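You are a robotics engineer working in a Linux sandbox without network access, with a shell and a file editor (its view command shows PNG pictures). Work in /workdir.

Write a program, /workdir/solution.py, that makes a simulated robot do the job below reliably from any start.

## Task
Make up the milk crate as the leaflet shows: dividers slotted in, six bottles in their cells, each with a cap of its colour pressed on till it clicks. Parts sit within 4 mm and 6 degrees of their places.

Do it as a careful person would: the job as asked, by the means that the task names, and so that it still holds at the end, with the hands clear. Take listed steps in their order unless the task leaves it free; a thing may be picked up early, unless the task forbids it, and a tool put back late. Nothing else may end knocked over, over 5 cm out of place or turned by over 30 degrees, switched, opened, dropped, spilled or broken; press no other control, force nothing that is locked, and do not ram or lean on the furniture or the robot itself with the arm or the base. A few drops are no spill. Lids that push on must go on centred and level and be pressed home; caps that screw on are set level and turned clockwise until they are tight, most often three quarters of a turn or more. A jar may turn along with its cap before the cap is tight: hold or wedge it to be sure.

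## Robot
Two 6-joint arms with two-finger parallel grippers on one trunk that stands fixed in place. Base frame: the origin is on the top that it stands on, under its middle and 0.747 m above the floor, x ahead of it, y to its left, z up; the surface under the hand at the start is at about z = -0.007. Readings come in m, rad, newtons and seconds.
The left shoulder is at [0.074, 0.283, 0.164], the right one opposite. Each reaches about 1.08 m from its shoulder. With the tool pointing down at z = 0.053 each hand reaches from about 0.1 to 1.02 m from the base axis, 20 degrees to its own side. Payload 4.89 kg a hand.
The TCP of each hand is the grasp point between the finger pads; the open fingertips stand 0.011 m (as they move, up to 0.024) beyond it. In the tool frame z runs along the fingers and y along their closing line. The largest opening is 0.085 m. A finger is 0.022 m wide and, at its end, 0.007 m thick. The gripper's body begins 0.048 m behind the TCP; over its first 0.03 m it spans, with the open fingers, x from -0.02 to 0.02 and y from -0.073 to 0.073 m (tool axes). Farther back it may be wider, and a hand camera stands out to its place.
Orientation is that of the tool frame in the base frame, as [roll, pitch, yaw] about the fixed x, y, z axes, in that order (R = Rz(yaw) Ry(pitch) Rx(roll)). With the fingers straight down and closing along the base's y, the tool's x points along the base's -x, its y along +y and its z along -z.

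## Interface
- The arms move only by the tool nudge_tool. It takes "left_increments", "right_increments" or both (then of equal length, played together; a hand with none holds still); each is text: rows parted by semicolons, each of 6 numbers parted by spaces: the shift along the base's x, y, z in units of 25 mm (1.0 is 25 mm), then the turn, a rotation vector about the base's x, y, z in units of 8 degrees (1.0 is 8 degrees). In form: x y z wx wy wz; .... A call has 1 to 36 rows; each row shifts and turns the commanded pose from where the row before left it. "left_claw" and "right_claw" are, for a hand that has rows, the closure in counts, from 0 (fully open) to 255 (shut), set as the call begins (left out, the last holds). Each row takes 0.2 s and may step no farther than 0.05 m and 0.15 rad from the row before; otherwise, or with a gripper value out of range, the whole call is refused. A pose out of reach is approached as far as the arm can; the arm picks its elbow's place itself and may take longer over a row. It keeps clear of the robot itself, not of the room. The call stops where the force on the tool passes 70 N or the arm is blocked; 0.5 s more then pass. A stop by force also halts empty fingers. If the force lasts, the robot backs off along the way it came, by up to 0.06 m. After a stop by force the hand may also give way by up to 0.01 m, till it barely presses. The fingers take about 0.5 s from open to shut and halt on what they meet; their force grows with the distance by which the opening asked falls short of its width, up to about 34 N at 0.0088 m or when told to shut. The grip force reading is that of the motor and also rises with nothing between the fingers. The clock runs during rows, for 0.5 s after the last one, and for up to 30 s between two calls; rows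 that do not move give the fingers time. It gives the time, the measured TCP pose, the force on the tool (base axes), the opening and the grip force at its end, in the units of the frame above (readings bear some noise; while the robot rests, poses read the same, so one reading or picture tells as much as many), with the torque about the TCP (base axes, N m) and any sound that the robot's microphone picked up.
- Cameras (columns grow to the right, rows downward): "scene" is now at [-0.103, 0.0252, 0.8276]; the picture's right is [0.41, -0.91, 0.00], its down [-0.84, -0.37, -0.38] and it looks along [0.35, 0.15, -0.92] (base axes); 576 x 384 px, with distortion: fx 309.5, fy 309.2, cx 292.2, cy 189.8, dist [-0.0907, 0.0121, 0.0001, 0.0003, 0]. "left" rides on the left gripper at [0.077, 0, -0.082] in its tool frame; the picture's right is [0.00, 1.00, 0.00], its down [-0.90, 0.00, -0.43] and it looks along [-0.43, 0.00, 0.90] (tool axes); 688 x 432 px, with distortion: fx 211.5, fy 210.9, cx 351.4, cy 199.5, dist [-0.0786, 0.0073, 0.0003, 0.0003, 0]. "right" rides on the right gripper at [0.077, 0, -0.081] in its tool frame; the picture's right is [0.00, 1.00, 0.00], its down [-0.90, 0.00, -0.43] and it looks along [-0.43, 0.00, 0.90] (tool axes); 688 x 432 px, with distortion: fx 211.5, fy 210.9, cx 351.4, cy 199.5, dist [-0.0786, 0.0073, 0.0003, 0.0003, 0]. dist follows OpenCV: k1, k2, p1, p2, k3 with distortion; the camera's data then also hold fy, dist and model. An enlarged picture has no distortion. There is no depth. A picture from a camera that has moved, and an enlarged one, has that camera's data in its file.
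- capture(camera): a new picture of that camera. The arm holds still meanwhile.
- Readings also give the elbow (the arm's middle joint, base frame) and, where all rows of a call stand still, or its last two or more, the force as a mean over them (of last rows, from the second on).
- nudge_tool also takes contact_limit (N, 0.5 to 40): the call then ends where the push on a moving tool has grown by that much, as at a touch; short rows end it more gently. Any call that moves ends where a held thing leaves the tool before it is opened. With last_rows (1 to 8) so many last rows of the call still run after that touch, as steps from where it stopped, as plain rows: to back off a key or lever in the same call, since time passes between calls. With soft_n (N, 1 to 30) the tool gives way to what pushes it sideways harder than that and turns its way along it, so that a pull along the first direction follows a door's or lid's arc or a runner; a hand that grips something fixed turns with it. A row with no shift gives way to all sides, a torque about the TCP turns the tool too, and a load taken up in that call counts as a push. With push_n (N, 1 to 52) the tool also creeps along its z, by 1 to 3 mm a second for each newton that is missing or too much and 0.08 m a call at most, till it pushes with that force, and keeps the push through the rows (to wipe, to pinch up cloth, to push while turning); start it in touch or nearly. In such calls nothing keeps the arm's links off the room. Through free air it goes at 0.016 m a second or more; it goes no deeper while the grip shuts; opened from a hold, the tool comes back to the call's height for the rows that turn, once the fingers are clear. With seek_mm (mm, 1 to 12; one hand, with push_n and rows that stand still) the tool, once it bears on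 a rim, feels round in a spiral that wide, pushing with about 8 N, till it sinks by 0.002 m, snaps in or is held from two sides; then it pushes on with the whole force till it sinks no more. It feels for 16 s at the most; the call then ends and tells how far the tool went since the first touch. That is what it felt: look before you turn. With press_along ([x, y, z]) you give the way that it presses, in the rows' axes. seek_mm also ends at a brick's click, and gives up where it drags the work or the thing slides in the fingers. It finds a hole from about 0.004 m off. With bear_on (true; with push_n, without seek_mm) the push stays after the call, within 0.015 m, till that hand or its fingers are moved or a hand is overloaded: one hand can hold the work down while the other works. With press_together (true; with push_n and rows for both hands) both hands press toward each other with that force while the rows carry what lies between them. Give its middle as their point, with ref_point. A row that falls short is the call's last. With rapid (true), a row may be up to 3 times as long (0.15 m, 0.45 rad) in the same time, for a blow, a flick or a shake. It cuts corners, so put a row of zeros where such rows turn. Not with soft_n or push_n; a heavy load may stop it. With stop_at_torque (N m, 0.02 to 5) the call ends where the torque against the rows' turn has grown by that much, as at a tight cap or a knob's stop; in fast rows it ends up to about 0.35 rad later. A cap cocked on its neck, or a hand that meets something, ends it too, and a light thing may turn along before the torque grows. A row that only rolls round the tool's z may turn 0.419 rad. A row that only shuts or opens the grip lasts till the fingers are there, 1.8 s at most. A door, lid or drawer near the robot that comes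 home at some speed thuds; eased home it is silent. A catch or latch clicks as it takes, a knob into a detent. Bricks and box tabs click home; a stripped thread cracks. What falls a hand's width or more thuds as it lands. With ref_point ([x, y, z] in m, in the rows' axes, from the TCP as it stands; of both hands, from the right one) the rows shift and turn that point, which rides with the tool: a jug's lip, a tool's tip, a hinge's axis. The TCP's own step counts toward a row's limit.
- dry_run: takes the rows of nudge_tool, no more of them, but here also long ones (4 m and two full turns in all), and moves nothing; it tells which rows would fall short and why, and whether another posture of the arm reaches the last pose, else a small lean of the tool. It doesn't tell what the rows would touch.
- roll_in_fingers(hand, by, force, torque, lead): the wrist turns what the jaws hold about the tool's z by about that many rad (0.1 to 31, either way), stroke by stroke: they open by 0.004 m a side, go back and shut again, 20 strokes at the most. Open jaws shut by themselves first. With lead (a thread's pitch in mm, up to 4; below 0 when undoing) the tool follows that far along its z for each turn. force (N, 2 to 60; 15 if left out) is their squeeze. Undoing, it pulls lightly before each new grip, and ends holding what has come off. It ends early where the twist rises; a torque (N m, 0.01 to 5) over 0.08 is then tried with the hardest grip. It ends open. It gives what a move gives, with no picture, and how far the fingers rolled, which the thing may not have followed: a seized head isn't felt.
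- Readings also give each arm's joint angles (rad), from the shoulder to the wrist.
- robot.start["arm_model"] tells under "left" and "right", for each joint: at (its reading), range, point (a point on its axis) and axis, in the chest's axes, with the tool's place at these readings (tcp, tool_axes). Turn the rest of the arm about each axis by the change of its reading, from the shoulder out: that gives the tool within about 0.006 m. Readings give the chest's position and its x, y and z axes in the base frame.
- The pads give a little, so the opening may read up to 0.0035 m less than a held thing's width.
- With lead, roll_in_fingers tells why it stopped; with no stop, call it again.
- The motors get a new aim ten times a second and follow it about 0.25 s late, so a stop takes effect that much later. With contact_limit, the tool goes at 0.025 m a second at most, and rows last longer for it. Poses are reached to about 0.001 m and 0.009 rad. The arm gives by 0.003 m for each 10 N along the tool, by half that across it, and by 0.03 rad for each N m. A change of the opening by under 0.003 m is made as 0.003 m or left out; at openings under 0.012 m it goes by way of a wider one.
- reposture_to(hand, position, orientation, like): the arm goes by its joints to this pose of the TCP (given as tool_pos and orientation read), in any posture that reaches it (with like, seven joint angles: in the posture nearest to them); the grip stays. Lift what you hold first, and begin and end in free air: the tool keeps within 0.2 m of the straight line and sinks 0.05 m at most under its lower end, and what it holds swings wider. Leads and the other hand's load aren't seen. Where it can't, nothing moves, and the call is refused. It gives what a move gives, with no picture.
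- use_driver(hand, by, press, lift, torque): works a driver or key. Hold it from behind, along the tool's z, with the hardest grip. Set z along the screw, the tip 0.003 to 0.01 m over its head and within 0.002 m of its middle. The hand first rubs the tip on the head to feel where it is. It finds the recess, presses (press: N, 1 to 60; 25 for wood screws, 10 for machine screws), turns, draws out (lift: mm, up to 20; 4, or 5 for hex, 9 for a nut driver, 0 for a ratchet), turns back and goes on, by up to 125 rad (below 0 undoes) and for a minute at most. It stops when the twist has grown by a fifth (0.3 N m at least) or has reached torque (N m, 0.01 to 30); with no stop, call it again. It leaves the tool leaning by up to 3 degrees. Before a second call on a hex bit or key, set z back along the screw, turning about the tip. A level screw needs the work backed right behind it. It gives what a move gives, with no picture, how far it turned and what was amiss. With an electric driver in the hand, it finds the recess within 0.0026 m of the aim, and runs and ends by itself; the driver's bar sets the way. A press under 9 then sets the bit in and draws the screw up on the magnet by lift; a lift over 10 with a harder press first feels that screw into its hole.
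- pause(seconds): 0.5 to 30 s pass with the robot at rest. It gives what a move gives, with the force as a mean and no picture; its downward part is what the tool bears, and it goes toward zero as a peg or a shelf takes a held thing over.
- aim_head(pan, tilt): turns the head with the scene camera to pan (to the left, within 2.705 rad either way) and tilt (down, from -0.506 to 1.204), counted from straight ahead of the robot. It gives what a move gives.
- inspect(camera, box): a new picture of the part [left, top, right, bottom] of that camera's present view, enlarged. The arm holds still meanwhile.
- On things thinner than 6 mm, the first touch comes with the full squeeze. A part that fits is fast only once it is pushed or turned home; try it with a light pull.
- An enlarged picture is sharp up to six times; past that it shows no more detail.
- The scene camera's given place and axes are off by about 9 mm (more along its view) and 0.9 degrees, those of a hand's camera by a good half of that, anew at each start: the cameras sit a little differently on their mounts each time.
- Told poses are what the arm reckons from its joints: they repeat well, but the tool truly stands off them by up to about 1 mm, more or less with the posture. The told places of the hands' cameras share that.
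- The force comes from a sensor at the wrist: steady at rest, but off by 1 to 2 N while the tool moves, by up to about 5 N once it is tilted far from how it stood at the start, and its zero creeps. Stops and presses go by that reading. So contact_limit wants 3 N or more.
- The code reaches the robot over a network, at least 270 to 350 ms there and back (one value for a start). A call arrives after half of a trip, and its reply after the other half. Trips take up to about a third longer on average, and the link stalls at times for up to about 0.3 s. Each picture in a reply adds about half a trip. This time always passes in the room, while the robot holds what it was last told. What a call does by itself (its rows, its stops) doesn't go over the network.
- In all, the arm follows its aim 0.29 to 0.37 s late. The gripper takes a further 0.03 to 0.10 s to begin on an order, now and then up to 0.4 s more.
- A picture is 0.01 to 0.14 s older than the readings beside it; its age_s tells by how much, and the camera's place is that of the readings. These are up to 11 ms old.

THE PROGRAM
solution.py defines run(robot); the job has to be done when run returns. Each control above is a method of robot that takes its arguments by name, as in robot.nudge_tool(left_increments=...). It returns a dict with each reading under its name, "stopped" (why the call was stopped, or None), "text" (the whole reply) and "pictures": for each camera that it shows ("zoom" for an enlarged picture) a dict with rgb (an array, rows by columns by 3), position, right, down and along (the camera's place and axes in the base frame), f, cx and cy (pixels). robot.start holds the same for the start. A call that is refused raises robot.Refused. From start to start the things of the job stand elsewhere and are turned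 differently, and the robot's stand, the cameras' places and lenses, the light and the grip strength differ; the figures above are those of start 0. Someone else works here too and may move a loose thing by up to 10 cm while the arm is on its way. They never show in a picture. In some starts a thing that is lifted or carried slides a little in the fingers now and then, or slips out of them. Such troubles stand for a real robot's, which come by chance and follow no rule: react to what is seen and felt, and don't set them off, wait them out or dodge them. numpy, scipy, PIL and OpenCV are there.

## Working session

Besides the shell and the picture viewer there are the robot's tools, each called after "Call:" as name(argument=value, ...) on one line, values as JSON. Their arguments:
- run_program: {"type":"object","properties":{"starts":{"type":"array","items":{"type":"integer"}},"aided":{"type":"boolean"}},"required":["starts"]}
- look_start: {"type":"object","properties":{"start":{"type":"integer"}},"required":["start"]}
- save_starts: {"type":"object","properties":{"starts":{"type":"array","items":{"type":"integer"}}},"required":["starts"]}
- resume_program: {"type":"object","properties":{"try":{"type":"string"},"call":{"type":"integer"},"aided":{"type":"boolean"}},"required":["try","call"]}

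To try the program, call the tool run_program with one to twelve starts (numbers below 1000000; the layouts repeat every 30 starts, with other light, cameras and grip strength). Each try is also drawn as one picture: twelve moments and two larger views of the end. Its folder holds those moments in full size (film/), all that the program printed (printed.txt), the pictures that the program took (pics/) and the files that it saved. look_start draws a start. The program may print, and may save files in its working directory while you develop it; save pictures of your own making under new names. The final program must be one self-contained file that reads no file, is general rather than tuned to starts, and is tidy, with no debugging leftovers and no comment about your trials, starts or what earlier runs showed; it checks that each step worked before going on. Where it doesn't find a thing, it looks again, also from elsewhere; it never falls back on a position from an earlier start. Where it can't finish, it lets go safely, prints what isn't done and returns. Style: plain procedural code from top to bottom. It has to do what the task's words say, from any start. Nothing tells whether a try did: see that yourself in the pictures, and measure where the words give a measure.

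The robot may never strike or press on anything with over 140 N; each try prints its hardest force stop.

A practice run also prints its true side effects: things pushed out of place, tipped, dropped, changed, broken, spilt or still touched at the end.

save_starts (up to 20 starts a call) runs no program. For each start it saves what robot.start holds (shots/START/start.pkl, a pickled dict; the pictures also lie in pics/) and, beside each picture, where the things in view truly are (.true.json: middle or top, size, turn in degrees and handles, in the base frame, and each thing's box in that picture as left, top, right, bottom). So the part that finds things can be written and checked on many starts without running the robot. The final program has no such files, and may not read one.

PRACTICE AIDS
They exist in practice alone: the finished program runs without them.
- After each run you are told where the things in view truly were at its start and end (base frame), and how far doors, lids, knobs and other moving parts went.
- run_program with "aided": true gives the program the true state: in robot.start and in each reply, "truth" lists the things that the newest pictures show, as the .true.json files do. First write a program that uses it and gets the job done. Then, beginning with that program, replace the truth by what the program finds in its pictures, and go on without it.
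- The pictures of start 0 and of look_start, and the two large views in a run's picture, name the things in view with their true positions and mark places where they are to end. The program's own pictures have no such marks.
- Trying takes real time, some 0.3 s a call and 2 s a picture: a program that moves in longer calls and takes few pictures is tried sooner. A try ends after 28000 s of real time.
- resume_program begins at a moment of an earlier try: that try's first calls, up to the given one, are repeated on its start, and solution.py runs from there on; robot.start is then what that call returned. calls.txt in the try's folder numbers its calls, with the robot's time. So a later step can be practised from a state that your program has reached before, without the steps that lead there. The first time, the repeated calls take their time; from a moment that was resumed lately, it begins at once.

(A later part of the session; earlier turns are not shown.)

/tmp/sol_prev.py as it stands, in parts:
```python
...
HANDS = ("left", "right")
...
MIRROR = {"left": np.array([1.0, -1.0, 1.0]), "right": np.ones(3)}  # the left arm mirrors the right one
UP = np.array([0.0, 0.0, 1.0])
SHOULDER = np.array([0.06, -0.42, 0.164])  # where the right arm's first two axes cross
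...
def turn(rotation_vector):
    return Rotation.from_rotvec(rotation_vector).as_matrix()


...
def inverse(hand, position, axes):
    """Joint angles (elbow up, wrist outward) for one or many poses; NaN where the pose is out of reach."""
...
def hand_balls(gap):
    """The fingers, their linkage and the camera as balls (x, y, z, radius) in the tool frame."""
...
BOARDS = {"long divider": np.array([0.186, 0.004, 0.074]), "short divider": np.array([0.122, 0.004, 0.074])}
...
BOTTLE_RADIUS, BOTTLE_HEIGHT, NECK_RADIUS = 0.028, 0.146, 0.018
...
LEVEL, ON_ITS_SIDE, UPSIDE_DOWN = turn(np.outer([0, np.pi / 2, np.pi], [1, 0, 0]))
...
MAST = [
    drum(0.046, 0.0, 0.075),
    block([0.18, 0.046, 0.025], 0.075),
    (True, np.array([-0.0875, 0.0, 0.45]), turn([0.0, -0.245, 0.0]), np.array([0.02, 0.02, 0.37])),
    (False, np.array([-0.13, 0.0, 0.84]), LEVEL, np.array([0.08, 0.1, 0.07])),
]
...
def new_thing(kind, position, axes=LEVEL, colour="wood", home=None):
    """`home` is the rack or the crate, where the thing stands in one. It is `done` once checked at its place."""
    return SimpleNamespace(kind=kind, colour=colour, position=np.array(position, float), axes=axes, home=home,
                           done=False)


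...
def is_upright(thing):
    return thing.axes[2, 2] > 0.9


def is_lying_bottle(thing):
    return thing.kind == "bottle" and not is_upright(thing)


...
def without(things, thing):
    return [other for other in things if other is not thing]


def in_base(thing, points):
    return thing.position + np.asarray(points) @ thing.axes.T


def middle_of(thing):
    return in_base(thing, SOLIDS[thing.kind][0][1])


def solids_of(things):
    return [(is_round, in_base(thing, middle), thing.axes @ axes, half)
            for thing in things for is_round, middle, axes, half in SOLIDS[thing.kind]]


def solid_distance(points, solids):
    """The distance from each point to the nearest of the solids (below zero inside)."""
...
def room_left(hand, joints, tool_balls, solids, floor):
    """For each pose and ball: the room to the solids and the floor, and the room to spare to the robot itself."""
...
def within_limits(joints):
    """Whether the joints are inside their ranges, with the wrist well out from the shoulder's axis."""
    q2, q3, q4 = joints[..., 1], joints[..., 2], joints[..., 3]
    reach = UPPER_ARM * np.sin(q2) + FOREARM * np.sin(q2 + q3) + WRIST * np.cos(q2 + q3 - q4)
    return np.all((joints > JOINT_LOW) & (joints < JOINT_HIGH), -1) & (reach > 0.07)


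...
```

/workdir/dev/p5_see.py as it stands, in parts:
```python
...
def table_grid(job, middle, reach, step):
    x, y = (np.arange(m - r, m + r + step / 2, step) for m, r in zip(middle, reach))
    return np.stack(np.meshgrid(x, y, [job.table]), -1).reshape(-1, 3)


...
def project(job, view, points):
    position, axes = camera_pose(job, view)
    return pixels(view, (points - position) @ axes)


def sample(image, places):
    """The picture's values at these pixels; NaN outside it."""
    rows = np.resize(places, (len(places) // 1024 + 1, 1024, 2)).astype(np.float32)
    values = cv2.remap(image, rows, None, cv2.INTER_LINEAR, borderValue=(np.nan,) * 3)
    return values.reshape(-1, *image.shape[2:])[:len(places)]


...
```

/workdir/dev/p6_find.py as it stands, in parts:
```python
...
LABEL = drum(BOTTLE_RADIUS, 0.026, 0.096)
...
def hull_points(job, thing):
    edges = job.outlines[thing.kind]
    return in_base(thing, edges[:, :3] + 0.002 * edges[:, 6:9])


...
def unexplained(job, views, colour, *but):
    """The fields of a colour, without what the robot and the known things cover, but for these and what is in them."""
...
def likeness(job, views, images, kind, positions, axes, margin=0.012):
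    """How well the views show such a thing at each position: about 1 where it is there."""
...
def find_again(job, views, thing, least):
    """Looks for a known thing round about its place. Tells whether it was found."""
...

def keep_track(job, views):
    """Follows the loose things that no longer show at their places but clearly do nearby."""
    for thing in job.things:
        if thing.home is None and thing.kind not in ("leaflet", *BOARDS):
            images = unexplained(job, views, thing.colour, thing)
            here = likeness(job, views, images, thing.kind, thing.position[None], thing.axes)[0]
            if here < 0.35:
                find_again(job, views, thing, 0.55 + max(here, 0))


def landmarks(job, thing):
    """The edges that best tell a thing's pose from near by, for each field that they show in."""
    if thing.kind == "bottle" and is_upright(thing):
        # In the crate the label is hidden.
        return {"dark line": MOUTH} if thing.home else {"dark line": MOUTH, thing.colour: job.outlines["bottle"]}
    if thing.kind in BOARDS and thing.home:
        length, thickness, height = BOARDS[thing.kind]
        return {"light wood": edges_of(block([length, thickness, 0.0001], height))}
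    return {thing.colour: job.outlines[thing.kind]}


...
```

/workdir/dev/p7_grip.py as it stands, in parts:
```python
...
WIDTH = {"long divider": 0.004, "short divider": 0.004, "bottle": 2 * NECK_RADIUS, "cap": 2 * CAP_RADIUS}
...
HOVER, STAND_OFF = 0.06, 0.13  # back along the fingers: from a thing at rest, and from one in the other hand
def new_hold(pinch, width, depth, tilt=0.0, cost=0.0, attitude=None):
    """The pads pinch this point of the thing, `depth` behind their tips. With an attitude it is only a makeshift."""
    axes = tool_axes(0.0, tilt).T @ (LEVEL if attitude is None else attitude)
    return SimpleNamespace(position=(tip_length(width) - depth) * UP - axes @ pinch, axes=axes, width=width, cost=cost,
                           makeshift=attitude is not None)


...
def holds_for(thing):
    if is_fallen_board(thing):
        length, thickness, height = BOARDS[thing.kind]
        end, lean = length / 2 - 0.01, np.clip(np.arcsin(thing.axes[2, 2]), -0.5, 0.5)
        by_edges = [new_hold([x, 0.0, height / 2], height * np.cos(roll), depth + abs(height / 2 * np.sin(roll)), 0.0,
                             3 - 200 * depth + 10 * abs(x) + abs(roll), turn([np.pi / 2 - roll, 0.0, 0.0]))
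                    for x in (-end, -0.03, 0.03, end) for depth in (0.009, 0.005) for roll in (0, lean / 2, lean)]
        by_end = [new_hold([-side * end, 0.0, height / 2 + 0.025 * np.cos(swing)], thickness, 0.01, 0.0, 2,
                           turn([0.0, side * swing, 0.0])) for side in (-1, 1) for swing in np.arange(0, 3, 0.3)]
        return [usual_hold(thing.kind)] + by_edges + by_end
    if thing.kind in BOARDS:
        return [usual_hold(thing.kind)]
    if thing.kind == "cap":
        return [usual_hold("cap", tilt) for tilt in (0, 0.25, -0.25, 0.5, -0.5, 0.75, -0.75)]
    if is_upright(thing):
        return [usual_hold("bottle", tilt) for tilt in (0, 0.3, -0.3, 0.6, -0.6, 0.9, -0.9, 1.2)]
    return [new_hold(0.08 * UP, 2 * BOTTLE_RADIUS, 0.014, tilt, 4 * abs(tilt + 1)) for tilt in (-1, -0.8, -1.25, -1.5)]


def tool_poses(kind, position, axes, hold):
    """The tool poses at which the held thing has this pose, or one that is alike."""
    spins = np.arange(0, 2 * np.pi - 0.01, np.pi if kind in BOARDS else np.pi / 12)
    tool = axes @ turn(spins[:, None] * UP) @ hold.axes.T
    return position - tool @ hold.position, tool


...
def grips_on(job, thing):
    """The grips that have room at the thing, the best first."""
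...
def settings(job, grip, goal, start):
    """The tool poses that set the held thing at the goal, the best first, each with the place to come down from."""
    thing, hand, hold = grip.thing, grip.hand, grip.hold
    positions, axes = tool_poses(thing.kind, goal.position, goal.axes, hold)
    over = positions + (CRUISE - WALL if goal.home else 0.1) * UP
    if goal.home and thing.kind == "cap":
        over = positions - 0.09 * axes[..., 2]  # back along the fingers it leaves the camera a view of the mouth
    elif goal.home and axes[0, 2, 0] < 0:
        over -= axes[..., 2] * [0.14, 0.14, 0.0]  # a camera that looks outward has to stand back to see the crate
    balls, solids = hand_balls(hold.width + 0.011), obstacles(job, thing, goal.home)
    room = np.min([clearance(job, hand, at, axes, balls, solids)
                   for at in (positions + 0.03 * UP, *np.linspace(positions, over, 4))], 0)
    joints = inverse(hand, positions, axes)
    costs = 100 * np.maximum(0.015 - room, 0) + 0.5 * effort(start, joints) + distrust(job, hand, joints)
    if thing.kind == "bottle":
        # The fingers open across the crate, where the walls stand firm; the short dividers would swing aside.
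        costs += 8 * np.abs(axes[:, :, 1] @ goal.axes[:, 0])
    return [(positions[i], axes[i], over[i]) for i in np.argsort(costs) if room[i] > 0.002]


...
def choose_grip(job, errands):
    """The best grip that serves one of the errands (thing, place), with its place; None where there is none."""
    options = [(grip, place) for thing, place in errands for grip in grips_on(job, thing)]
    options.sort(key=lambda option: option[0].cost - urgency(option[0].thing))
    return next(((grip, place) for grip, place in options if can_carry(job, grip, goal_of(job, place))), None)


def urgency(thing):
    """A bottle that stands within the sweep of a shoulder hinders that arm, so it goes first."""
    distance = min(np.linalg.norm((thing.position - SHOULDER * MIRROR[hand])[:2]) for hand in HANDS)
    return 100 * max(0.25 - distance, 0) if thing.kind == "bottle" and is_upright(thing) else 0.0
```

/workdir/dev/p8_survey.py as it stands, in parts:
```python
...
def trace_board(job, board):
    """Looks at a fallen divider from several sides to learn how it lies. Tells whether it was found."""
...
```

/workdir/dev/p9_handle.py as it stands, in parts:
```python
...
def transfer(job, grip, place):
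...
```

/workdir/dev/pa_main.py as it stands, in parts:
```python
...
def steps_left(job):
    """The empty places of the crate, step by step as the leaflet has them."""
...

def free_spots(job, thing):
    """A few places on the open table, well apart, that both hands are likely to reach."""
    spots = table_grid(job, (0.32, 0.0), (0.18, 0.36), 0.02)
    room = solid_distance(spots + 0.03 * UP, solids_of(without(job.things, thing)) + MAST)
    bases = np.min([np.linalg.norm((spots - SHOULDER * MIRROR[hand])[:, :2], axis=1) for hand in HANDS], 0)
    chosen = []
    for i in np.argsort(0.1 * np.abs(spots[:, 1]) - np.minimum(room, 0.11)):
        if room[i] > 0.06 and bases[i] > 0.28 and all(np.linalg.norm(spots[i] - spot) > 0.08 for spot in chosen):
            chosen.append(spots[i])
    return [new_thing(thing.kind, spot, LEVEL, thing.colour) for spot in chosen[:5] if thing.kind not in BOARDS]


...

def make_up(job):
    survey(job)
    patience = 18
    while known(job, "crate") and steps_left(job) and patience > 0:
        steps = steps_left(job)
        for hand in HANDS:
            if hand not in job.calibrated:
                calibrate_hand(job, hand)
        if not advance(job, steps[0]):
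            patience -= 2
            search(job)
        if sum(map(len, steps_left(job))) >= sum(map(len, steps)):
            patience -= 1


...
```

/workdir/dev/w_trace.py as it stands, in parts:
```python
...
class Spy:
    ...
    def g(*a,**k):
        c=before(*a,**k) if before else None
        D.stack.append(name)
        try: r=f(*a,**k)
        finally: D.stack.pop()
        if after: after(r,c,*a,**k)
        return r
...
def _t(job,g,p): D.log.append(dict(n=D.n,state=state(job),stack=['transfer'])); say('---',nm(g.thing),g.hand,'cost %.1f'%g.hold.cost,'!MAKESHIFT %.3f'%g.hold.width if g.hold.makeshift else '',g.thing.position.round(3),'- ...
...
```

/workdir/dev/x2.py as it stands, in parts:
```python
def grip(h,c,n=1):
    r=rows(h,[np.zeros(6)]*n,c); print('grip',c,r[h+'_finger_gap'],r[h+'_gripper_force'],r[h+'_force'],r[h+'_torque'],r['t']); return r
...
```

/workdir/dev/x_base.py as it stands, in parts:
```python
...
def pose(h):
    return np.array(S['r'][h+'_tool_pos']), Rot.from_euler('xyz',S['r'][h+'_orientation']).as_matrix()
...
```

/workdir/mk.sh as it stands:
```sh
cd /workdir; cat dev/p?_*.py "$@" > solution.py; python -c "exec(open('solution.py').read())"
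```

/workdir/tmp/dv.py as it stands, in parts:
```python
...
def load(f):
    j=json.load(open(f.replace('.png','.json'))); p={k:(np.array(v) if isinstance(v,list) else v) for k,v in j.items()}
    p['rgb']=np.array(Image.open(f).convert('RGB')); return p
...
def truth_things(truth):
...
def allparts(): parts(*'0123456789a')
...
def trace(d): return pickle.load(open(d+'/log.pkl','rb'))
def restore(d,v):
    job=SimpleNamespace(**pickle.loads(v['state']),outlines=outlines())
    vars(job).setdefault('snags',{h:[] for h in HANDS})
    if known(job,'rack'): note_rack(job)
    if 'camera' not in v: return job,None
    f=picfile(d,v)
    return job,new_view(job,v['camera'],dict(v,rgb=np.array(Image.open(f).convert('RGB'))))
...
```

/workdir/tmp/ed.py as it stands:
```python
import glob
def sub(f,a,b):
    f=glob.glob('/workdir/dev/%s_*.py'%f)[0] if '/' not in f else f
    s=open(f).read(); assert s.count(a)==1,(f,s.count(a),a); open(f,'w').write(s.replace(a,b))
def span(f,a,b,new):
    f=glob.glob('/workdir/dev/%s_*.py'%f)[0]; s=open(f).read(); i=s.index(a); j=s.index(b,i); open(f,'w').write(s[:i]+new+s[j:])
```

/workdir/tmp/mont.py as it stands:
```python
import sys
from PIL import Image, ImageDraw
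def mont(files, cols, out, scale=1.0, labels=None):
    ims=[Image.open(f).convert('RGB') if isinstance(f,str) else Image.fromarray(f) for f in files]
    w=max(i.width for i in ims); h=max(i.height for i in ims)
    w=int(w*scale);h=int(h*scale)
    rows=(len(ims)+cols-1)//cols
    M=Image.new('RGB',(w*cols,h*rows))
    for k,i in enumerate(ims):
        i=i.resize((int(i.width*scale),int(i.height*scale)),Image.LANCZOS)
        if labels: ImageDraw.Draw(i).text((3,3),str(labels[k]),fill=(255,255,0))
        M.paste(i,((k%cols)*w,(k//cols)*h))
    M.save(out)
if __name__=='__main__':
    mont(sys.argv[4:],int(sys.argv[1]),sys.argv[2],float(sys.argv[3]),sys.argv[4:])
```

```bash
cd /workdir && cat tmp/plan_test.py | head -60; python - <<'EOF'
import glob,pickle,os,json
import numpy as np
seen={}
for d in sorted(glob.glob('runs/0[2-4]*')):
    if not os.path.exists(d+'/log.pkl'): continue
    try: L=pickle.load(open(d+'/log.pkl','rb'))
    except Exception as e: continue
    s=int(d.split('start')[1])
    if s in seen: continue
    T=[t for v in L[:8] for t in v.get('truth',[])]
    if not T: continue
    seen[s]=sorted({(t['name'][:5],round(t['centre'][0],2),round(t['centre'][1],2),round(t['yaw'],-1)) for t in T if t.get('tilt',0)>45 and 'leaflet' not in t['name']})
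for l in range(30):
    print(l,[(s,v) if v else s for s,v in seen.items() if s%30==l])
EOF
```

```text
import sys,time
exec(open('tmp/dv.py').read())
for f in ('p0_head','p1_arm','p2_things','p3_plan','p4_move','p7_grip'): exec(open(f'dev/{f}.py').read())
D=sorted(glob.glob('runs/00[89]_start*')+glob.glob('runs/010_start*'),key=lambda d:int(d.split('start')[1]))
D=[d for d in D if os.path.exists(d+'/survey.pkl')]
def things_of(truth):
    T=[]; table=[t for t in truth if t['name']=='milk crate'][0]['foot_top_z'][0]
    for t in truth:
        k=[k for k in ('cap','bottle','crate','long divider','short divider') if k in t['name']]
        if not k: continue
        n=t['name']; col='green' if 'semi' in n or 'green' in n else 'blue' if 'whole' in n or 'blue' in n else 'red' if k[0] in('cap','bottle') else None
        R=turn(np.radians(t['yaw'])*UP); p=np.array([*t['centre'][:2],t['foot_top_z'][0]])
        if t['tilt']>45:
            R=R@turn([np.pi/2,0,0]); p=np.array(t['centre'])-R[:,2]*0.073
        if any(o.kind==k[0] and np.linalg.norm(o.position-p)<0.03 for o in T): continue
        T.append(new_thing(k[0],p,R,col))
    return T,table
import collections
CNT=collections.Counter()
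def wrap(name):
    f=globals()[name]
    def g(job,*a,**k):
        r=f(job,*a,**k); bad=r is None or r is False or r is np.False_ or (isinstance(r,list) and not r)
        CNT[(name,a[0] if isinstance(a[0],str) else getattr(a[0],'hand',''),sys._getframe(1).f_code.co_name,not bad)]+=1; return r
    globals()[name]=g
for n in ('find_route','way_aside','settings','can_carry','grips_on'): wrap(n)
class Fake:
    def nudge_tool(self,**k):
        h='left' if 'left_increments' in k else 'right'
        rows=np.array([r.split() for r in k[h+'_increments'].split(';')],float)
        p,R=self.pose[h]
        for r in rows: p=p+r[:3]*.025; R=turn(r[3:]*np.radians(8))@R
        self.pose[h]=p,R; self.t+=len(rows)*.2+.9
        if h+'_claw' in k: self.gap[h]=.085*(1-k[h+'_claw']/255)
        return self.read()
    def read(self):
        r=dict(stopped=None,text='')
        for h in HANDS: r[h+'_tool_pos']=self.pose[h][0]; r[h+'_orientation']=Rotation.from_matrix(self.pose[h][1]).as_euler('xyz'); r[h+'_finger_gap']=self.gap[h]
        return r
for d in D:
    if len(sys.argv)>1 and d.split('start')[1] not in sys.argv[1:]: continue
    log,truth=pickle.load(open(d+'/survey.pkl','rb'))
    rb=Fake(); rb.pose=dict(log[0]['tool']); rb.gap={h:.085 for h in HANDS}; rb.t=0
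    T,table=things_of(truth)
    job=SimpleNamespace(robot=rb,reading=rb.read(),heard='',table=table,things=T,load={h:NO_LOAD for h in HANDS},aim=dict(rb.pose))
    crate=[t for t in T if t.kind=='crate'][0]
    def G(k,c,x,y,z,a=0): return new_thing(k,in_base(crate,[x,y,z]),crate.axes@turn(a*UP),c)
    cols=list(zip(('blue','green','red'),(-.064,0,.064)))
    steps=[[G('long divider',None,0,0,.008)],[G('short divider',None,x,0,.008,np.pi/2) for x in(-.032,.032)]]+[[G('bottle',c,x,y,.008) for c,x in cols] for y in(.032,-.032)]+[[G('cap',c,x,y,.144) for c,x in cols for y in(.032,-.032)]]
    out=[];t0=time.time()
    for todo in steps:
        while todo:
            t1=time.time(); CNT.clear()
            r=choose_grip(job,[(t,g) for g in todo for t in job.things if not t.placed and t.kind==g.kind and t.colour==g.colour])
            if r is None and os.path.exists('tmp/hook.py'): exec(open('tmp/hook.py').read())
            if r is None:
                out.append('FAIL%s(%.0fs)'%([(t.kind,t.position.round(3)[:2].tolist(),is_upright(t)) for g in todo for t in job.things if not t.placed and t.kind==g.kind and t.colour==g.colour],time.time()-t1)); break
            g,goal=r; h=g.hand
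            ok=travel(job,h,g.lookout,g.axes,g.opening,[g.position,g.lifted])
            glide(job,h,g.position); job.things=[t for t in job.things if t is not g.thing]; job.load[h]=load_balls(g.thing.kind,g.hold); glide(job,h,g.lifted,gap=g.hold.width)
0 [180, 210, 240, 270]
1 [(181, [('semi-', 0.2, 0.16, -130.0), ('skimm', 0.32, 0.29, 130.0)]), (241, [('semi-', 0.19, 0.22, 60.0), ('skimm', 0.33, 0.25, -50.0)]), (271, [('semi-', 0.19, 0.22, 60.0), ('skimm', 0.3, 0.24, 80.0)])]
2 [122, 182, 212]
3 [153, 183, 213, 243]
4 [(184, [('skimm', -0.18, 0.38, 110.0)]), (214, [('skimm', -0.13, 0.26, 100.0)])]
5 [155, 185, 215, 245]
6 [(156, [('whole', 0.28, 0.25, -60.0)]), (186, [('whole', 0.23, 0.31, 110.0)]), (246, [('whole', 0.23, 0.31, 110.0)]), (276, [('whole', 0.25, 0.29, -50.0)])]
7 [157, 187, 217]
8 [158, 188, 218, 248]
9 [129, 189, 219]
10 [190, 220]
11 [191, 251, 281]
12 [192, 222, 282]
13 [133, 193, 223]
14 [134, 194, 254, 284]
15 [(195, [('skimm', -0.11, 0.15, 120.0)]), (285, [('skimm', -0.02, 0.11, -60.0)])]
16 [196, 256, 286]
17 [137, 197, 287]
18 []
19 [139, 199, 289]
20 [140, 200, 260, 290]
21 [141, 201, 291]
22 [142, 202]
23 [143, 203]
24 [144, 204]
25 [145, 205]
26 [206]
27 [207, 237]
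28 []
29 [209]
```

```bash
cd /workdir && cat > tmp/c4.py <<'EOF'
import sys,time; sys.path.insert(0,'tmp')
import dv; dv.allparts(); from dv import *
d='/workdir/runs/040_start285'
v=[v for v in trace(d) if v['n']<=250][-1]; job,_=restore(d,v)
b=[t for t in job.things if is_lying_bottle(t)][0]; others=without(job.things,b)
old=dv.holds_for
sets={'old':old(b),
 'tilts':[new_hold(0.08*UP,.056,.014,t) for t in (-1,-.8,-1.25,-1.5,-1.9,-2.3,1.25,1.5,1.9,2.3)],
 'more':[new_hold(h*UP,.056,.014,t) for h in(.08,.03) for t in (-1,-.8,-1.25,-1.5,-1.9,-2.3,1.25,1.5,1.9,2.3)]}
name=sys.argv[1]
if name in sets: dv.holds_for=lambda t:sets[name]
tot=n=0
print(name,' y:',*['%5.2f'%y for y in np.arange(0.7,-0.01,-.07)])
for x in np.arange(.36,-.21,-.07):
    row=[]
    for y in np.arange(0.7,-0.01,-.07):
        ok=c=0
        for a in np.arange(8)*np.pi/4+.2:
            b.axes=turn(a*UP)@ON_ITS_SIDE; b.position=np.array([x,y,job.table+.028])-.073*b.axes[:,2]
            P=in_base(b,np.outer([.02,.06,.1,.13],UP))
            if solid_distance(P,solids_of(others)+MAST).min()<.028 or np.linalg.norm(P[:,:2]-[.06,.42],axis=1).min()<.105: continue
            c+=1; ok+=bool(grips_on(job,b))
        row.append('  %d/%d'%(ok,c) if ok<c else '    .' if c else '     '); tot+=ok; n+=c
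    print('x %5.2f  '%x,*row,flush=True)
print(tot,n)
EOF
(python tmp/c4.py old > tmp/o1.txt; python tmp/c4.py tilts >> tmp/o1.txt) & python tmp/c4.py more > tmp/o2.txt; wait; cat tmp/o1.txt tmp/o2.txt
```

```text
old  y:  0.70  0.63  0.56  0.49  0.42  0.35  0.28  0.21  0.14  0.07 -0.00
x  0.36     7/8   7/8     .     .     .     .     .                        
x  0.29       .     .   6/8   6/8     .   7/8     .                        
x  0.22       .   5/8   4/8   3/8   2/7   6/8     .   1/3               3/5
x  0.15     7/8   4/8   3/8   0/2         0/2   4/8     .   2/4   4/7   0/1
x  0.08       .   4/8   1/4                     2/6     .     .   1/3      
x  0.01       .   3/8   2/6                     2/5     .   7/8            
x -0.06     7/8   4/8   3/8   1/5   0/2   1/4     .     .     .   0/4      
x -0.13     7/8   7/8   4/8   3/8   3/8   3/8   6/8     .     .   4/8   2/8
x -0.20       .   4/8   4/8   4/8   5/8   6/8   7/8   7/8     .     .   5/8
396 554
tilts  y:  0.70  0.63  0.56  0.49  0.42  0.35  0.28  0.21  0.14  0.07 -0.00
x  0.36       .     .     .     .     .     .     .                        
x  0.29       .     .     .     .     .     .     .                        
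x  0.22       .     .     .   6/8   3/7     .     .   1/3                 .
x  0.15       .     .   5/8   0/2         0/2     .     .     .   5/7   0/1
x  0.08       .     .   1/4                     3/6     .     .   1/3      
x  0.01       .   7/8   3/6                     3/5     .     .            
x -0.06       .     .   6/8   2/5   0/2   1/4     .     .     .   0/4      
x -0.13       .     .   6/8   6/8   6/8   7/8     .     .     .   7/8   3/8
x -0.20       .     .   5/8   5/8     .     .     .     .     .     .     .
489 554
more  y:  0.70  0.63  0.56  0.49  0.42  0.35  0.28  0.21  0.14  0.07 -0.00
x  0.36       .     .     .     .     .     .     .                        
x  0.29       .     .     .     .     .     .     .                        
x  0.22       .     .     .   7/8   5/7     .     .   1/3                 .
x  0.15       .     .   7/8   1/2         0/2     .     .     .   6/7   0/1
x  0.08       .     .   2/4                     4/6     .     .   1/3      
x  0.01       .   7/8   4/6                     4/5     .     .            
x -0.06       .     .   6/8   2/5   1/2   1/4     .     .     .   1/4      
x -0.13       .     .   6/8   6/8   7/8   7/8     .     .     .     .   6/8
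x -0.20       .     .   6/8   6/8     .     .     .     .     .     .     .
509 554
```

Call:
save_starts(starts=[3004,3034,3064,3094,3124,3154,3184,3214,3015,3045,3075,3105,3135,3165,3195,3225,3012,3042,3072,3102])

```text
shots/3004: start.pkl, pics/000_scene.true.json, pics/000_right.true.json, pics/000_left.true.json
shots/3034: start.pkl, pics/000_scene.true.json, pics/000_right.true.json, pics/000_left.true.json
shots/3064: start.pkl, pics/000_scene.true.json, pics/000_right.true.json, pics/000_left.true.json
shots/3094: start.pkl, pics/000_scene.true.json, pics/000_right.true.json, pics/000_left.true.json
shots/3124: start.pkl, pics/000_scene.true.json, pics/000_right.true.json, pics/000_left.true.json
shots/3154: start.pkl, pics/000_scene.true.json, pics/000_right.true.json, pics/000_left.true.json
shots/3184: start.pkl, pics/000_scene.true.json, pics/000_right.true.json, pics/000_left.true.json
start 3214: the simulator could not run this start; take another
shots/3015: start.pkl, pics/000_scene.true.json, pics/000_right.true.json, pics/000_left.true.json
shots/3045: start.pkl, pics/000_scene.true.json, pics/000_right.true.json, pics/000_left.true.json
shots/3075: start.pkl, pics/000_scene.true.json, pics/000_right.true.json, pics/000_left.true.json
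start 3105: the simulator could not run this start; take another
start 3135: the simulator could not run this start; take another
start 3165: the simulator could not run this start; take another
shots/3195: start.pkl, pics/000_scene.true.json, pics/000_right.true.json, pics/000_left.true.json
shots/3225: start.pkl, pics/000_scene.true.json, pics/000_right.true.json, pics/000_left.true.json
shots/3012: start.pkl, pics/000_scene.true.json, pics/000_right.true.json, pics/000_left.true.json
shots/3042: start.pkl, pics/000_scene.true.json, pics/000_right.true.json, pics/000_left.true.json
shots/3072: start.pkl, pics/000_scene.true.json, pics/000_right.true.json, pics/000_left.true.json
shots/3102: start.pkl, pics/000_scene.true.json, pics/000_right.true.json, pics/000_left.true.json
```

```bash
cd /workdir && cat > tmp/c5.py <<'EOF'
import glob,json,sys
R={}
for d in glob.glob('shots/*'):
    s=int(d[6:]); T=[]
    for f in glob.glob(d+'/pics/*.true.json'):
        j=json.load(open(f)); T+=j if isinstance(j,list) else j.get('things',j)
    B={(t['name'][:4],round(t['centre'][0],2),round(t['centre'][1],2),int(t['yaw']) if t['tilt']>45 else 'up' if t['tilt']<3 else 'tilt%d'%t['tilt'],*([round(t['centre'][2],2)] if t['centre'][2]<0 else [])) for t in T if 'milk bottle' in t['name']}
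    R[s]=(len(B),sorted(b for b in B if b[3]!='up'))
for l in map(int,sys.argv[1:]):
    for s in sorted(R):
        if s%30==l: print(l,s,*R[s])
EOF
python tmp/c5.py 4 15 12
```

```text
4 4 6 [('skim', -0.12, 0.26, 90)]
4 3004 6 [('skim', -0.11, 0.25, 99)]
4 3034 6 [('skim', -0.12, 0.25, 100)]
4 3064 6 [('skim', -0.18, 0.38, 107)]
4 3094 5 [('skim', -0.11, 0.24, 98)]
4 3124 6 [('skim', -0.11, 0.24, 98)]
4 3154 5 [('skim', -0.15, 0.27, 114)]
4 3184 6 [('skim', -0.11, 0.23, 97)]
15 15 6 [('skim', -0.0, 0.09, 121)]
15 3015 6 [('skim', 0.0, 0.11, -53)]
15 3045 5 [('skim', -0.07, 0.2, 128)]
15 3075 5 [('skim', -0.08, 0.14, -60)]
15 3195 6 [('skim', -0.06, 0.1, -58)]
15 3225 6 [('skim', -0.01, 0.08, 123)]
12 12 6 [('semi', 0.22, 0.42, -56)]
12 3012 6 []
12 3042 6 []
12 3072 6 []
12 3102 6 []
```

Call:
save_starts(starts=[3255,3285,3315,3345,3375,3405,3435,3465,3495,3525,3001,3031,3061,3091,3121,3006,3036,3066,3096,3126])

```text
start 3255: the simulator could not run this start; take another
shots/3285: start.pkl, pics/000_scene.true.json, pics/000_right.true.json, pics/000_left.true.json
start 3315: the simulator could not run this start; take another
shots/3345: start.pkl, pics/000_scene.true.json, pics/000_right.true.json, pics/000_left.true.json
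shots/3375: start.pkl, pics/000_scene.true.json, pics/000_right.true.json, pics/000_left.true.json
shots/3405: start.pkl, pics/000_scene.true.json, pics/000_right.true.json, pics/000_left.true.json
start 3435: the simulator could not run this start; take another
shots/3465: start.pkl, pics/000_scene.true.json, pics/000_right.true.json, pics/000_left.true.json
shots/3495: start.pkl, pics/000_scene.true.json, pics/000_right.true.json, pics/000_left.true.json
shots/3525: start.pkl, pics/000_scene.true.json, pics/000_right.true.json, pics/000_left.true.json
shots/3001: start.pkl, pics/000_scene.true.json, pics/000_right.true.json, pics/000_left.true.json
shots/3031: start.pkl, pics/000_scene.true.json, pics/000_right.true.json, pics/000_left.true.json
shots/3061: start.pkl, pics/000_scene.true.json, pics/000_right.true.json, pics/000_left.true.json
shots/3091: start.pkl, pics/000_scene.true.json, pics/000_right.true.json, pics/000_left.true.json
shots/3121: start.pkl, pics/000_scene.true.json, pics/000_right.true.json, pics/000_left.true.json
start 3006: the simulator could not run this start; take another
shots/3036: start.pkl, pics/000_scene.true.json, pics/000_right.true.json, pics/000_left.true.json
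shots/3066: start.pkl, pics/000_scene.true.json, pics/000_right.true.json, pics/000_left.true.json
shots/3096: start.pkl, pics/000_scene.true.json, pics/000_right.true.json, pics/000_left.true.json
shots/3126: start.pkl, pics/000_scene.true.json, pics/000_right.true.json, pics/000_left.true.json
```

```bash
cd /workdir && cat > tmp/e13.py <<'EOF'
import sys; sys.path.insert(0,'tmp')
from ed import *
sub('p7','''    return [new_hold(0.08 * UP, 2 * BOTTLE_RADIUS, 0.014, tilt, 4 * abs(tilt + 1)) for tilt in (-1, -0.8, -1.25, -1.5)]
''','''    return [new_hold(height * UP, 2 * BOTTLE_RADIUS, 0.014, tilt, min(4 * abs(tilt + 1), 2) + 40 * (0.08 - height))
            for height in (0.08, 0.035) for tilt in (-0.8, -1, -1.25, -1.5, -1.9, -2.3, 1.25, 1.5, 1.9, 2.3)]
''')
sub('p7','for i in np.argsort(costs) if room[i] > 0.002]','for i in np.argsort(costs) if room[i] > 0.002 and abs(axes[i, 2, 1]) < 0.15]')
span('pa','def free_spots(','def make_up(','''def free_spots(job, thing, radius=0.06):
    """A few places on the open table, well apart, that both hands are likely to reach."""
    spots = table_grid(job, (0.32, 0.0), (0.18, 0.36), 0.02)
    room = solid_distance(spots + 0.03 * UP, solids_of(without(job.things, thing)) + MAST)
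    bases = np.min([np.linalg.norm((spots - SHOULDER * MIRROR[hand])[:, :2], axis=1) for hand in HANDS], 0)
    chosen = []
    for i in np.argsort(0.1 * np.abs(spots[:, 1]) - np.minimum(room, radius + 0.05)):
        if room[i] > radius and bases[i] > 0.28 and all(np.linalg.norm(spots[i] - spot) > 0.08 for spot in chosen):
            chosen.append(spots[i])
    return [new_thing(thing.kind, spot, LEVEL, thing.colour) for spot in chosen[:5] if thing.kind not in BOARDS]


def lying_spots(job, bottle):
    """Places to lay a bottle down at, from which it is easily stood up."""
    spots = [new_thing("bottle", spot.position + BOTTLE_RADIUS * UP - axes @ LABEL[1], axes, bottle.colour)
             for spot in free_spots(job, bottle, 0.1)[:2]
             for axes in turn(np.outer(np.arange(6) * np.pi / 3, UP)) @ ON_ITS_SIDE]
    return [spot for spot in spots if any(grip.hold.cost == 0 for grip in grips_on(job, spot))]


def advance(job, places):
    """Fills one of the places. Else it stands up or brings nearer a thing for them, or moves one that is in the way."""
    loose = [thing for thing in job.things if not thing.done and thing.kind in WIDTH]
    for board in list(filter(is_fallen_board, loose)):
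        if not trace_board(job, board):
            loose = without(loose, board)
    errands = [(thing, place) for thing in loose for place in places
               if (thing.kind, thing.colour) == (place.kind, place.colour)]
    wanted = [thing for thing in loose if any(thing is other for other, _ in errands)]
    in_the_way = [thing for thing in loose
                  if urgency(thing) or solid_distance(thing.position, solids_of(without(wanted, thing))) < 0.07]
    choice = choose_grip(job, [(thing, place) for thing, place in errands if not is_lying_bottle(thing)])
    lying = filter(is_lying_bottle, loose)
    for things, spots in ((wanted, free_spots), (lying, lying_spots), (in_the_way, free_spots)):
        choice = choice or choose_grip(job, [(thing, spot) for thing in things for spot in spots(job, thing)])
    if choice:
        transfer(job, *choice)
    return bool(choice)


''')
span('p6','def keep_track(','def landmarks(','''def keep_track(job, views):
    """Follows the loose things whose places are in view and empty, and that clearly show nearby."""
    for thing in job.things:
        if thing.home is None and thing.kind not in ("leaflet", *BOARDS):
            images = unexplained(job, views, thing.colour, thing)
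            in_view = max(np.isfinite(sample(image, project(job, view, hull_points(job, thing)))).mean()
                          for view, image in zip(views, images))
            here = likeness(job, views, images, thing.kind, thing.position[None], thing.axes)[0]
            if here < 0.35 and in_view > 0.6:
                find_again(job, views, thing, 0.55 + max(here, 0))


''')
EOF
python tmp/e13.py; sh mk.sh;  python tmp/c5.py 15 1 6; awk 'length>120{print FILENAME": "FNR": "length}' dev/p?_*.py
```

```text
15 15 6 [('skim', -0.0, 0.09, 121)]
15 3015 6 [('skim', 0.0, 0.11, -53)]
15 3045 5 [('skim', -0.07, 0.2, 128)]
15 3075 5 [('skim', -0.08, 0.14, -60)]
15 3195 6 [('skim', -0.06, 0.1, -58)]
15 3225 6 [('skim', -0.01, 0.08, 123)]
15 3285 5 [('skim', -0.05, 0.15, -50)]
15 3345 6 [('skim', -0.11, 0.16, 123)]
15 3375 5 [('skim', -0.09, 0.16, 120)]
15 3405 6 [('skim', -0.08, 0.14, -61)]
15 3465 4 [('skim', -0.1, 0.15, 115)]
15 3495 5 [('skim', -0.11, 0.15, 119)]
15 3525 6 [('skim', -0.02, 0.1, -58)]
1 1 6 [('semi', 0.2, 0.22, 55), ('skim', 0.31, 0.29, 131)]
1 3001 6 [('semi', 0.2, 0.22, 59), ('skim', 0.31, 0.26, 100)]
1 3031 6 [('semi', 0.18, 0.13, 66), ('skim', 0.33, 0.28, 101)]
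1 3061 6 [('semi', 0.17, 0.12, 62), ('skim', 0.32, 0.28, 129)]
1 3091 6 [('semi', 0.19, 0.21, -120), ('skim', 0.31, 0.27, 95)]
1 3121 6 [('semi', 0.2, 0.21, -114), ('skim', 0.31, 0.26, 86)]
6 6 6 [('whol', 0.25, 0.28, -74)]
6 3036 6 [('whol', 0.25, 0.34, 114)]
6 3066 6 [('whol', 0.23, 0.34, 108)]
6 3096 6 [('whol', 0.24, 0.28, -71)]
6 3126 6 [('whol', 0.29, 0.25, -66)]
dev/p7_grip.py: 134: 121
```

```bash
cd /workdir && python - <<'EOF'
import sys; sys.path.insert(0,'tmp')
from ed import *
sub('pa','lying = filter(is_lying_bottle, loose)','lying = filter(is_lying_bottle, wanted)')
sub('p7','''    return [(positions[i], axes[i], over[i]) for i in np.argsort(costs) if room[i] > 0.002 and abs(axes[i, 2, 1]) < 0.15]''','''    able = (room > 0.002) & (np.abs(axes[:, 2, 1]) < 0.15)
    return [(positions[i], axes[i], over[i]) for i in np.argsort(costs) if able[i]]''')
EOF
cat > tmp/c6.py <<'EOF'
# offline planning of the whole job on true layouts (fake robot, perfect sight). usage: c6.py starts...
import sys,time; sys.path.insert(0,'tmp')
import dv; dv.allparts(); from dv import *
def base_state(l):
    for d in sorted(glob.glob('/workdir/runs/0*'),reverse=True):
        if int(d.split('start')[1])%30==l and os.path.exists(d+'/log.pkl') and int(d[14:17])>=27 and d[14:17]!='039':
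            v=[v for v in trace(d) if v['stack']==['transfer']]
            if v and v[0]['n']<110: return restore(d,v[0])[0]
class Fake:
    def nudge_tool(self,**k):
        h='left' if 'left_increments' in k else 'right'
        p,R=self.pose[h]
        for r in np.array([r.split() for r in k[h+'_increments'].split(';')],float): p=p+r[:3]*.025; R=turn(r[3:]*np.radians(8))@R
        self.pose[h]=p,R
        if h+'_claw' in k: self.gap[h]=max(.085*(1-k[h+'_claw']/255),job.held[h].hold.width if job.held[h] else 0)
        r=dict(stopped=None,text='',heard='snap')
        for h in HANDS: r[h+'_tool_pos']=self.pose[h][0]; r[h+'_orientation']=Rotation.from_matrix(self.pose[h][1]).as_euler('xyz'); r[h+'_finger_gap']=self.gap[h]; r[h+'_force']=r[h+'_torque']=np.zeros(3)
        return r
out=[]
for n in ('look','look_closely','keep_track','measure_hold','survey'): setattr(dv,n,lambda *a:None)
dv.measure=lambda *a:True; dv.square_up=lambda j,h,s:s; dv.calibrate_hand=lambda j,h:j.calibrated.append(h)
def srch(job):
    out.append('SEARCH'); raise StopIteration
dv.search=srch; _t=dv.transfer
def tr(job,g,p):
    if not p.home or g.hold.cost>2: out.append('%s%s:%s%.1f'%(g.thing.kind[0],g.hand[0],'' if p.home else 'stand' if is_upright(p) else 'LAY',g.hold.cost))
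    _t(job,g,p)
    if p.home and not g.thing.done: out.append('fail')
dv.transfer=tr; _s=dv.steps_left
if not os.environ.get('CAPS'): dv.steps_left=lambda job:[s for s in _s(job) if s[0].kind!='cap']
for s in map(int,sys.argv[1:]):
    job=base_state(s%30); T=truth_things(sum([json.load(open(f)) for f in glob.glob('/workdir/shots/%d/pics/*.true.json'%s)],[]))
    dz=job.table-[t for t in T if t.kind=='crate'][0].position[2]; B=[t for t in job.things if t.kind=='bottle']
    for t in sorted([t for t in T if t.kind=='bottle'],key=lambda t:t.tilt):
        b=min([b for b in B if b.colour==t.colour],key=lambda b:np.linalg.norm(middle_of(b)-t.centre)); B=without(B,b)
        b.position,b.axes=t.position+dz*UP,t.axes
    rb=job.robot=Fake(); rb.pose=dict(job.aim); rb.gap={h:.085 for h in HANDS}; out.clear(); t0=time.time()
    try: dv.make_up(job)
    except StopIteration: pass
    print(s,s%30,'OK' if not dv.steps_left(job) else 'NOT DONE',*out,'%.0f s'%(time.time()-t0),flush=True)
EOF
python tmp/c6.py 15 3015 3045 3075 3195 3225 3285 3345 3375 3405 3465 3495 3525 12 > tmp/o1.txt 2>&1 & python tmp/c6.py 1 3001 3031 3061 3091 6 3036 3066 3096 3126 4 3004 3064 3154 3184 > tmp/o2.txt 2>&1; wait; cat tmp/o1.txt tmp/o2.txt
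```

```text
Traceback (most recent call last):
  File "/workdir/tmp/c6.py", line 32, in <module>
    job=base_state(s%30); T=truth_things(sum([json.load(open(f)) for f in glob.glob('/workdir/shots/%d/pics/*.true.json'%s)],[]))
                                         ~~~^^^^^^^^^^^^^^^^^^^^^^^^^^^^^^^^^^^^^^^^^^^^^^^^^^^^^^^^^^^^^^^^^^^^^^^^^^^^^^^^^^^^
TypeError: can only concatenate list (not "dict") to list
Traceback (most recent call last):
  File "/workdir/tmp/c6.py", line 32, in <module>
    job=base_state(s%30); T=truth_things(sum([json.load(open(f)) for f in glob.glob('/workdir/shots/%d/pics/*.true.json'%s)],[]))
                                         ~~~^^^^^^^^^^^^^^^^^^^^^^^^^^^^^^^^^^^^^^^^^^^^^^^^^^^^^^^^^^^^^^^^^^^^^^^^^^^^^^^^^^^^
TypeError: can only concatenate list (not "dict") to list
```

```bash
cd /workdir && sed -i "s/json.load(open(f)) for/json.load(open(f))['things'] for/" tmp/c6.py; export OMP_NUM_THREADS=1 OPENBLAS_NUM_THREADS=1
python tmp/c6.py 15 3015 3045 3075 3195 3225 3285 3345 3375 3405 3465 3495 3525 12 > tmp/o1.txt 2>&1 & python tmp/c6.py 1 3001 3031 3061 3091 6 3036 3066 3096 3126 4 3004 3064 3154 3184 > tmp/o2.txt 2>&1; wait; cat tmp/o1.txt tmp/o2.txt
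```

```text
15 15 OK br:LAY3.8 br:stand0.0 30 s
3015 15 OK br:stand0.0 8 s
3045 15 OK bl:stand0.0 11 s
3075 15 OK br:stand0.0 9 s
3195 15 NOT DONE SEARCH 21 s
3225 15 OK br:LAY3.8 br:stand0.0 31 s
3285 15 OK br:stand0.0 9 s
3345 15 OK bl:stand0.0 15 s
3375 15 OK bl:stand1.0 15 s
3405 15 OK br:stand0.0 9 s
3465 15 OK bl:stand0.8 20 s
3495 15 OK bl:stand1.0 15 s
3525 15 NOT DONE SEARCH 23 s
12 12 OK bl:stand0.8 9 s
1 1 OK br:stand1.0 br:stand1.0 14 s
3001 1 OK br:stand1.0 br:stand1.8 14 s
3031 1 OK br:stand1.0 br:stand0.0 14 s
3061 1 OK bl:stand1.0 br:stand1.0 18 s
3091 1 OK br:stand0.0 br:stand1.8 15 s
6 6 OK bl:stand0.0 8 s
3036 6 OK br:stand1.8 9 s
3066 6 OK br:stand2.0 9 s
3096 6 OK bl:stand0.0 9 s
3126 6 OK bl:stand0.0 9 s
4 4 OK bl:2.4 bl:stand0.0 11 s
3004 4 OK bl:2.4 bl:stand0.0 14 s
3064 4 OK bl:2.4 bl:stand0.0 12 s
3154 4 OK bl:2.4 bl:stand0.0 13 s
3184 4 OK bl:2.4 bl:stand0.0 12 s
```

```bash
cd /workdir && cat > tmp/c7.py <<'EOF'
import sys,time; sys.path.insert(0,'tmp')
import dv; dv.allparts(); from dv import *
d='/workdir/runs/040_start285'
v=[v for v in trace(d) if v['n']<=250][-1]; job,_=restore(d,v)
b=[t for t in job.things if is_lying_bottle(t)][0]; print(b.axes[:,2])
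for x,y,a in ((-.016,.11,-57),(-.06,.1,-58),(-.02,.1,-58),(0,.09,121),(-.01,.08,123),(-.08,.14,-60)):
  for flip in (0,180):
    b.axes=turn(np.radians(a+flip)*UP)@ON_ITS_SIDE; b.position=np.array([x,y,job.table+.028])-.073*b.axes[:,2]
    best=[]
    for hand in HANDS:
      for h,w in ((.135,.036),(.08,.056),(.035,.056),(.015,.056)):
        for t in (-.5,-.8,-1,-1.25,-1.5,-1.9,-2.3,-2.6,1.25,1.5,1.9,2.3,2.6):
            hold=new_hold(h*UP,w,.014,t); P,A=tool_poses('bottle',b.position,b.axes,hold); i=np.argmin(A[:,2,2])
            q=inverse(hand,np.array([P[i],P[i]-HOVER*A[i][:,2],P[i]+.03*UP]),A[i])
            if not within_limits(q).all(): continue
            room,spare=room_left(hand,q,hand_balls(w+.022),solids_of(without(job.things,b)),job.table)
            best.append((round(min(spare.min(),room.min())*1000),hand[0],h,t,int(np.argmin(np.minimum(spare,room).min(0)))))
    print(x,y,b.axes[:2,2].round(1),len(grips_on(job,b)),sorted(best)[::-1][:4])
EOF
python tmp/c7.py
```

```text
[-0.8435 -0.5371  0.    ]
-0.016 0.11 [-0.8 -0.5] 6 [(20, 'l', 0.015, 1.5, 40), (20, 'l', 0.015, -1.5, 51), (18, 'r', 0.035, 1.9, 34), (18, 'r', 0.035, -1.9, 57)]
-0.016 0.11 [0.8 0.5] 2 [(16, 'r', 0.135, 1.25, 40), (16, 'r', 0.135, -1.25, 51), (15, 'r', 0.135, -1, 51), (15, 'l', 0.135, 1.5, 23)]
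-0.06 0.1 [-0.8 -0.5] 2 [(16, 'r', 0.015, 2.6, 34), (16, 'r', 0.015, 2.3, 34), (16, 'r', 0.015, -2.3, 57), (11, 'r', 0.035, 2.6, 40)]
-0.06 0.1 [0.8 0.5] 0 [(16, 'r', 0.135, 1.25, 40), (16, 'r', 0.135, -1.25, 51), (15, 'r', 0.135, -1, 51), (14, 'r', 0.135, -0.5, 51)]
-0.02 0.1 [-0.8 -0.5] 4 [(18, 'r', 0.015, 1.9, 34), (18, 'r', 0.015, -1.9, 57), (16, 'r', 0.015, 2.6, 34), (16, 'r', 0.015, 2.3, 34)]
-0.02 0.1 [0.8 0.5] 0 [(17, 'l', 0.135, 1.5, 40), (17, 'l', 0.135, -1.5, 51), (16, 'r', 0.135, 1.25, 40), (16, 'r', 0.135, -1.25, 51)]
0 0.09 [0.9 0.5] 0 [(17, 'l', 0.135, 1.5, 40), (17, 'l', 0.135, -1.5, 51), (16, 'r', 0.135, 1.25, 40), (16, 'r', 0.135, -1.25, 51)]
0 0.09 [-0.9 -0.5] 6 [(16, 'r', 0.015, 2.6, 34), (16, 'r', 0.015, 2.3, 34), (16, 'r', 0.015, 1.9, 48), (16, 'r', 0.015, -1.9, 61)]
-0.01 0.08 [0.8 0.5] 0 [(16, 'r', 0.135, 1.25, 40), (16, 'r', 0.135, -1.25, 34), (15, 'r', 0.135, -1, 51), (14, 'r', 0.135, -0.5, 51)]
-0.01 0.08 [-0.8 -0.5] 2 [(16, 'r', 0.015, 2.6, 34), (16, 'r', 0.015, 2.3, 34), (16, 'r', 0.015, -2.3, 57), (9, 'r', 0.015, 1.9, 48)]
-0.08 0.14 [-0.9 -0.5] 15 [(20, 'l', 0.08, 1.5, 40), (20, 'l', 0.08, -1.5, 34), (20, 'l', 0.035, 1.5, 40), (20, 'l', 0.035, -1.5, 51)]
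-0.08 0.14 [0.9 0.5] 14 [(20, 'l', 0.08, 1.5, 40), (20, 'l', 0.08, -1.5, 51), (18, 'l', 0.08, 1.9, 34), (18, 'l', 0.08, -1.9, 57)]
```

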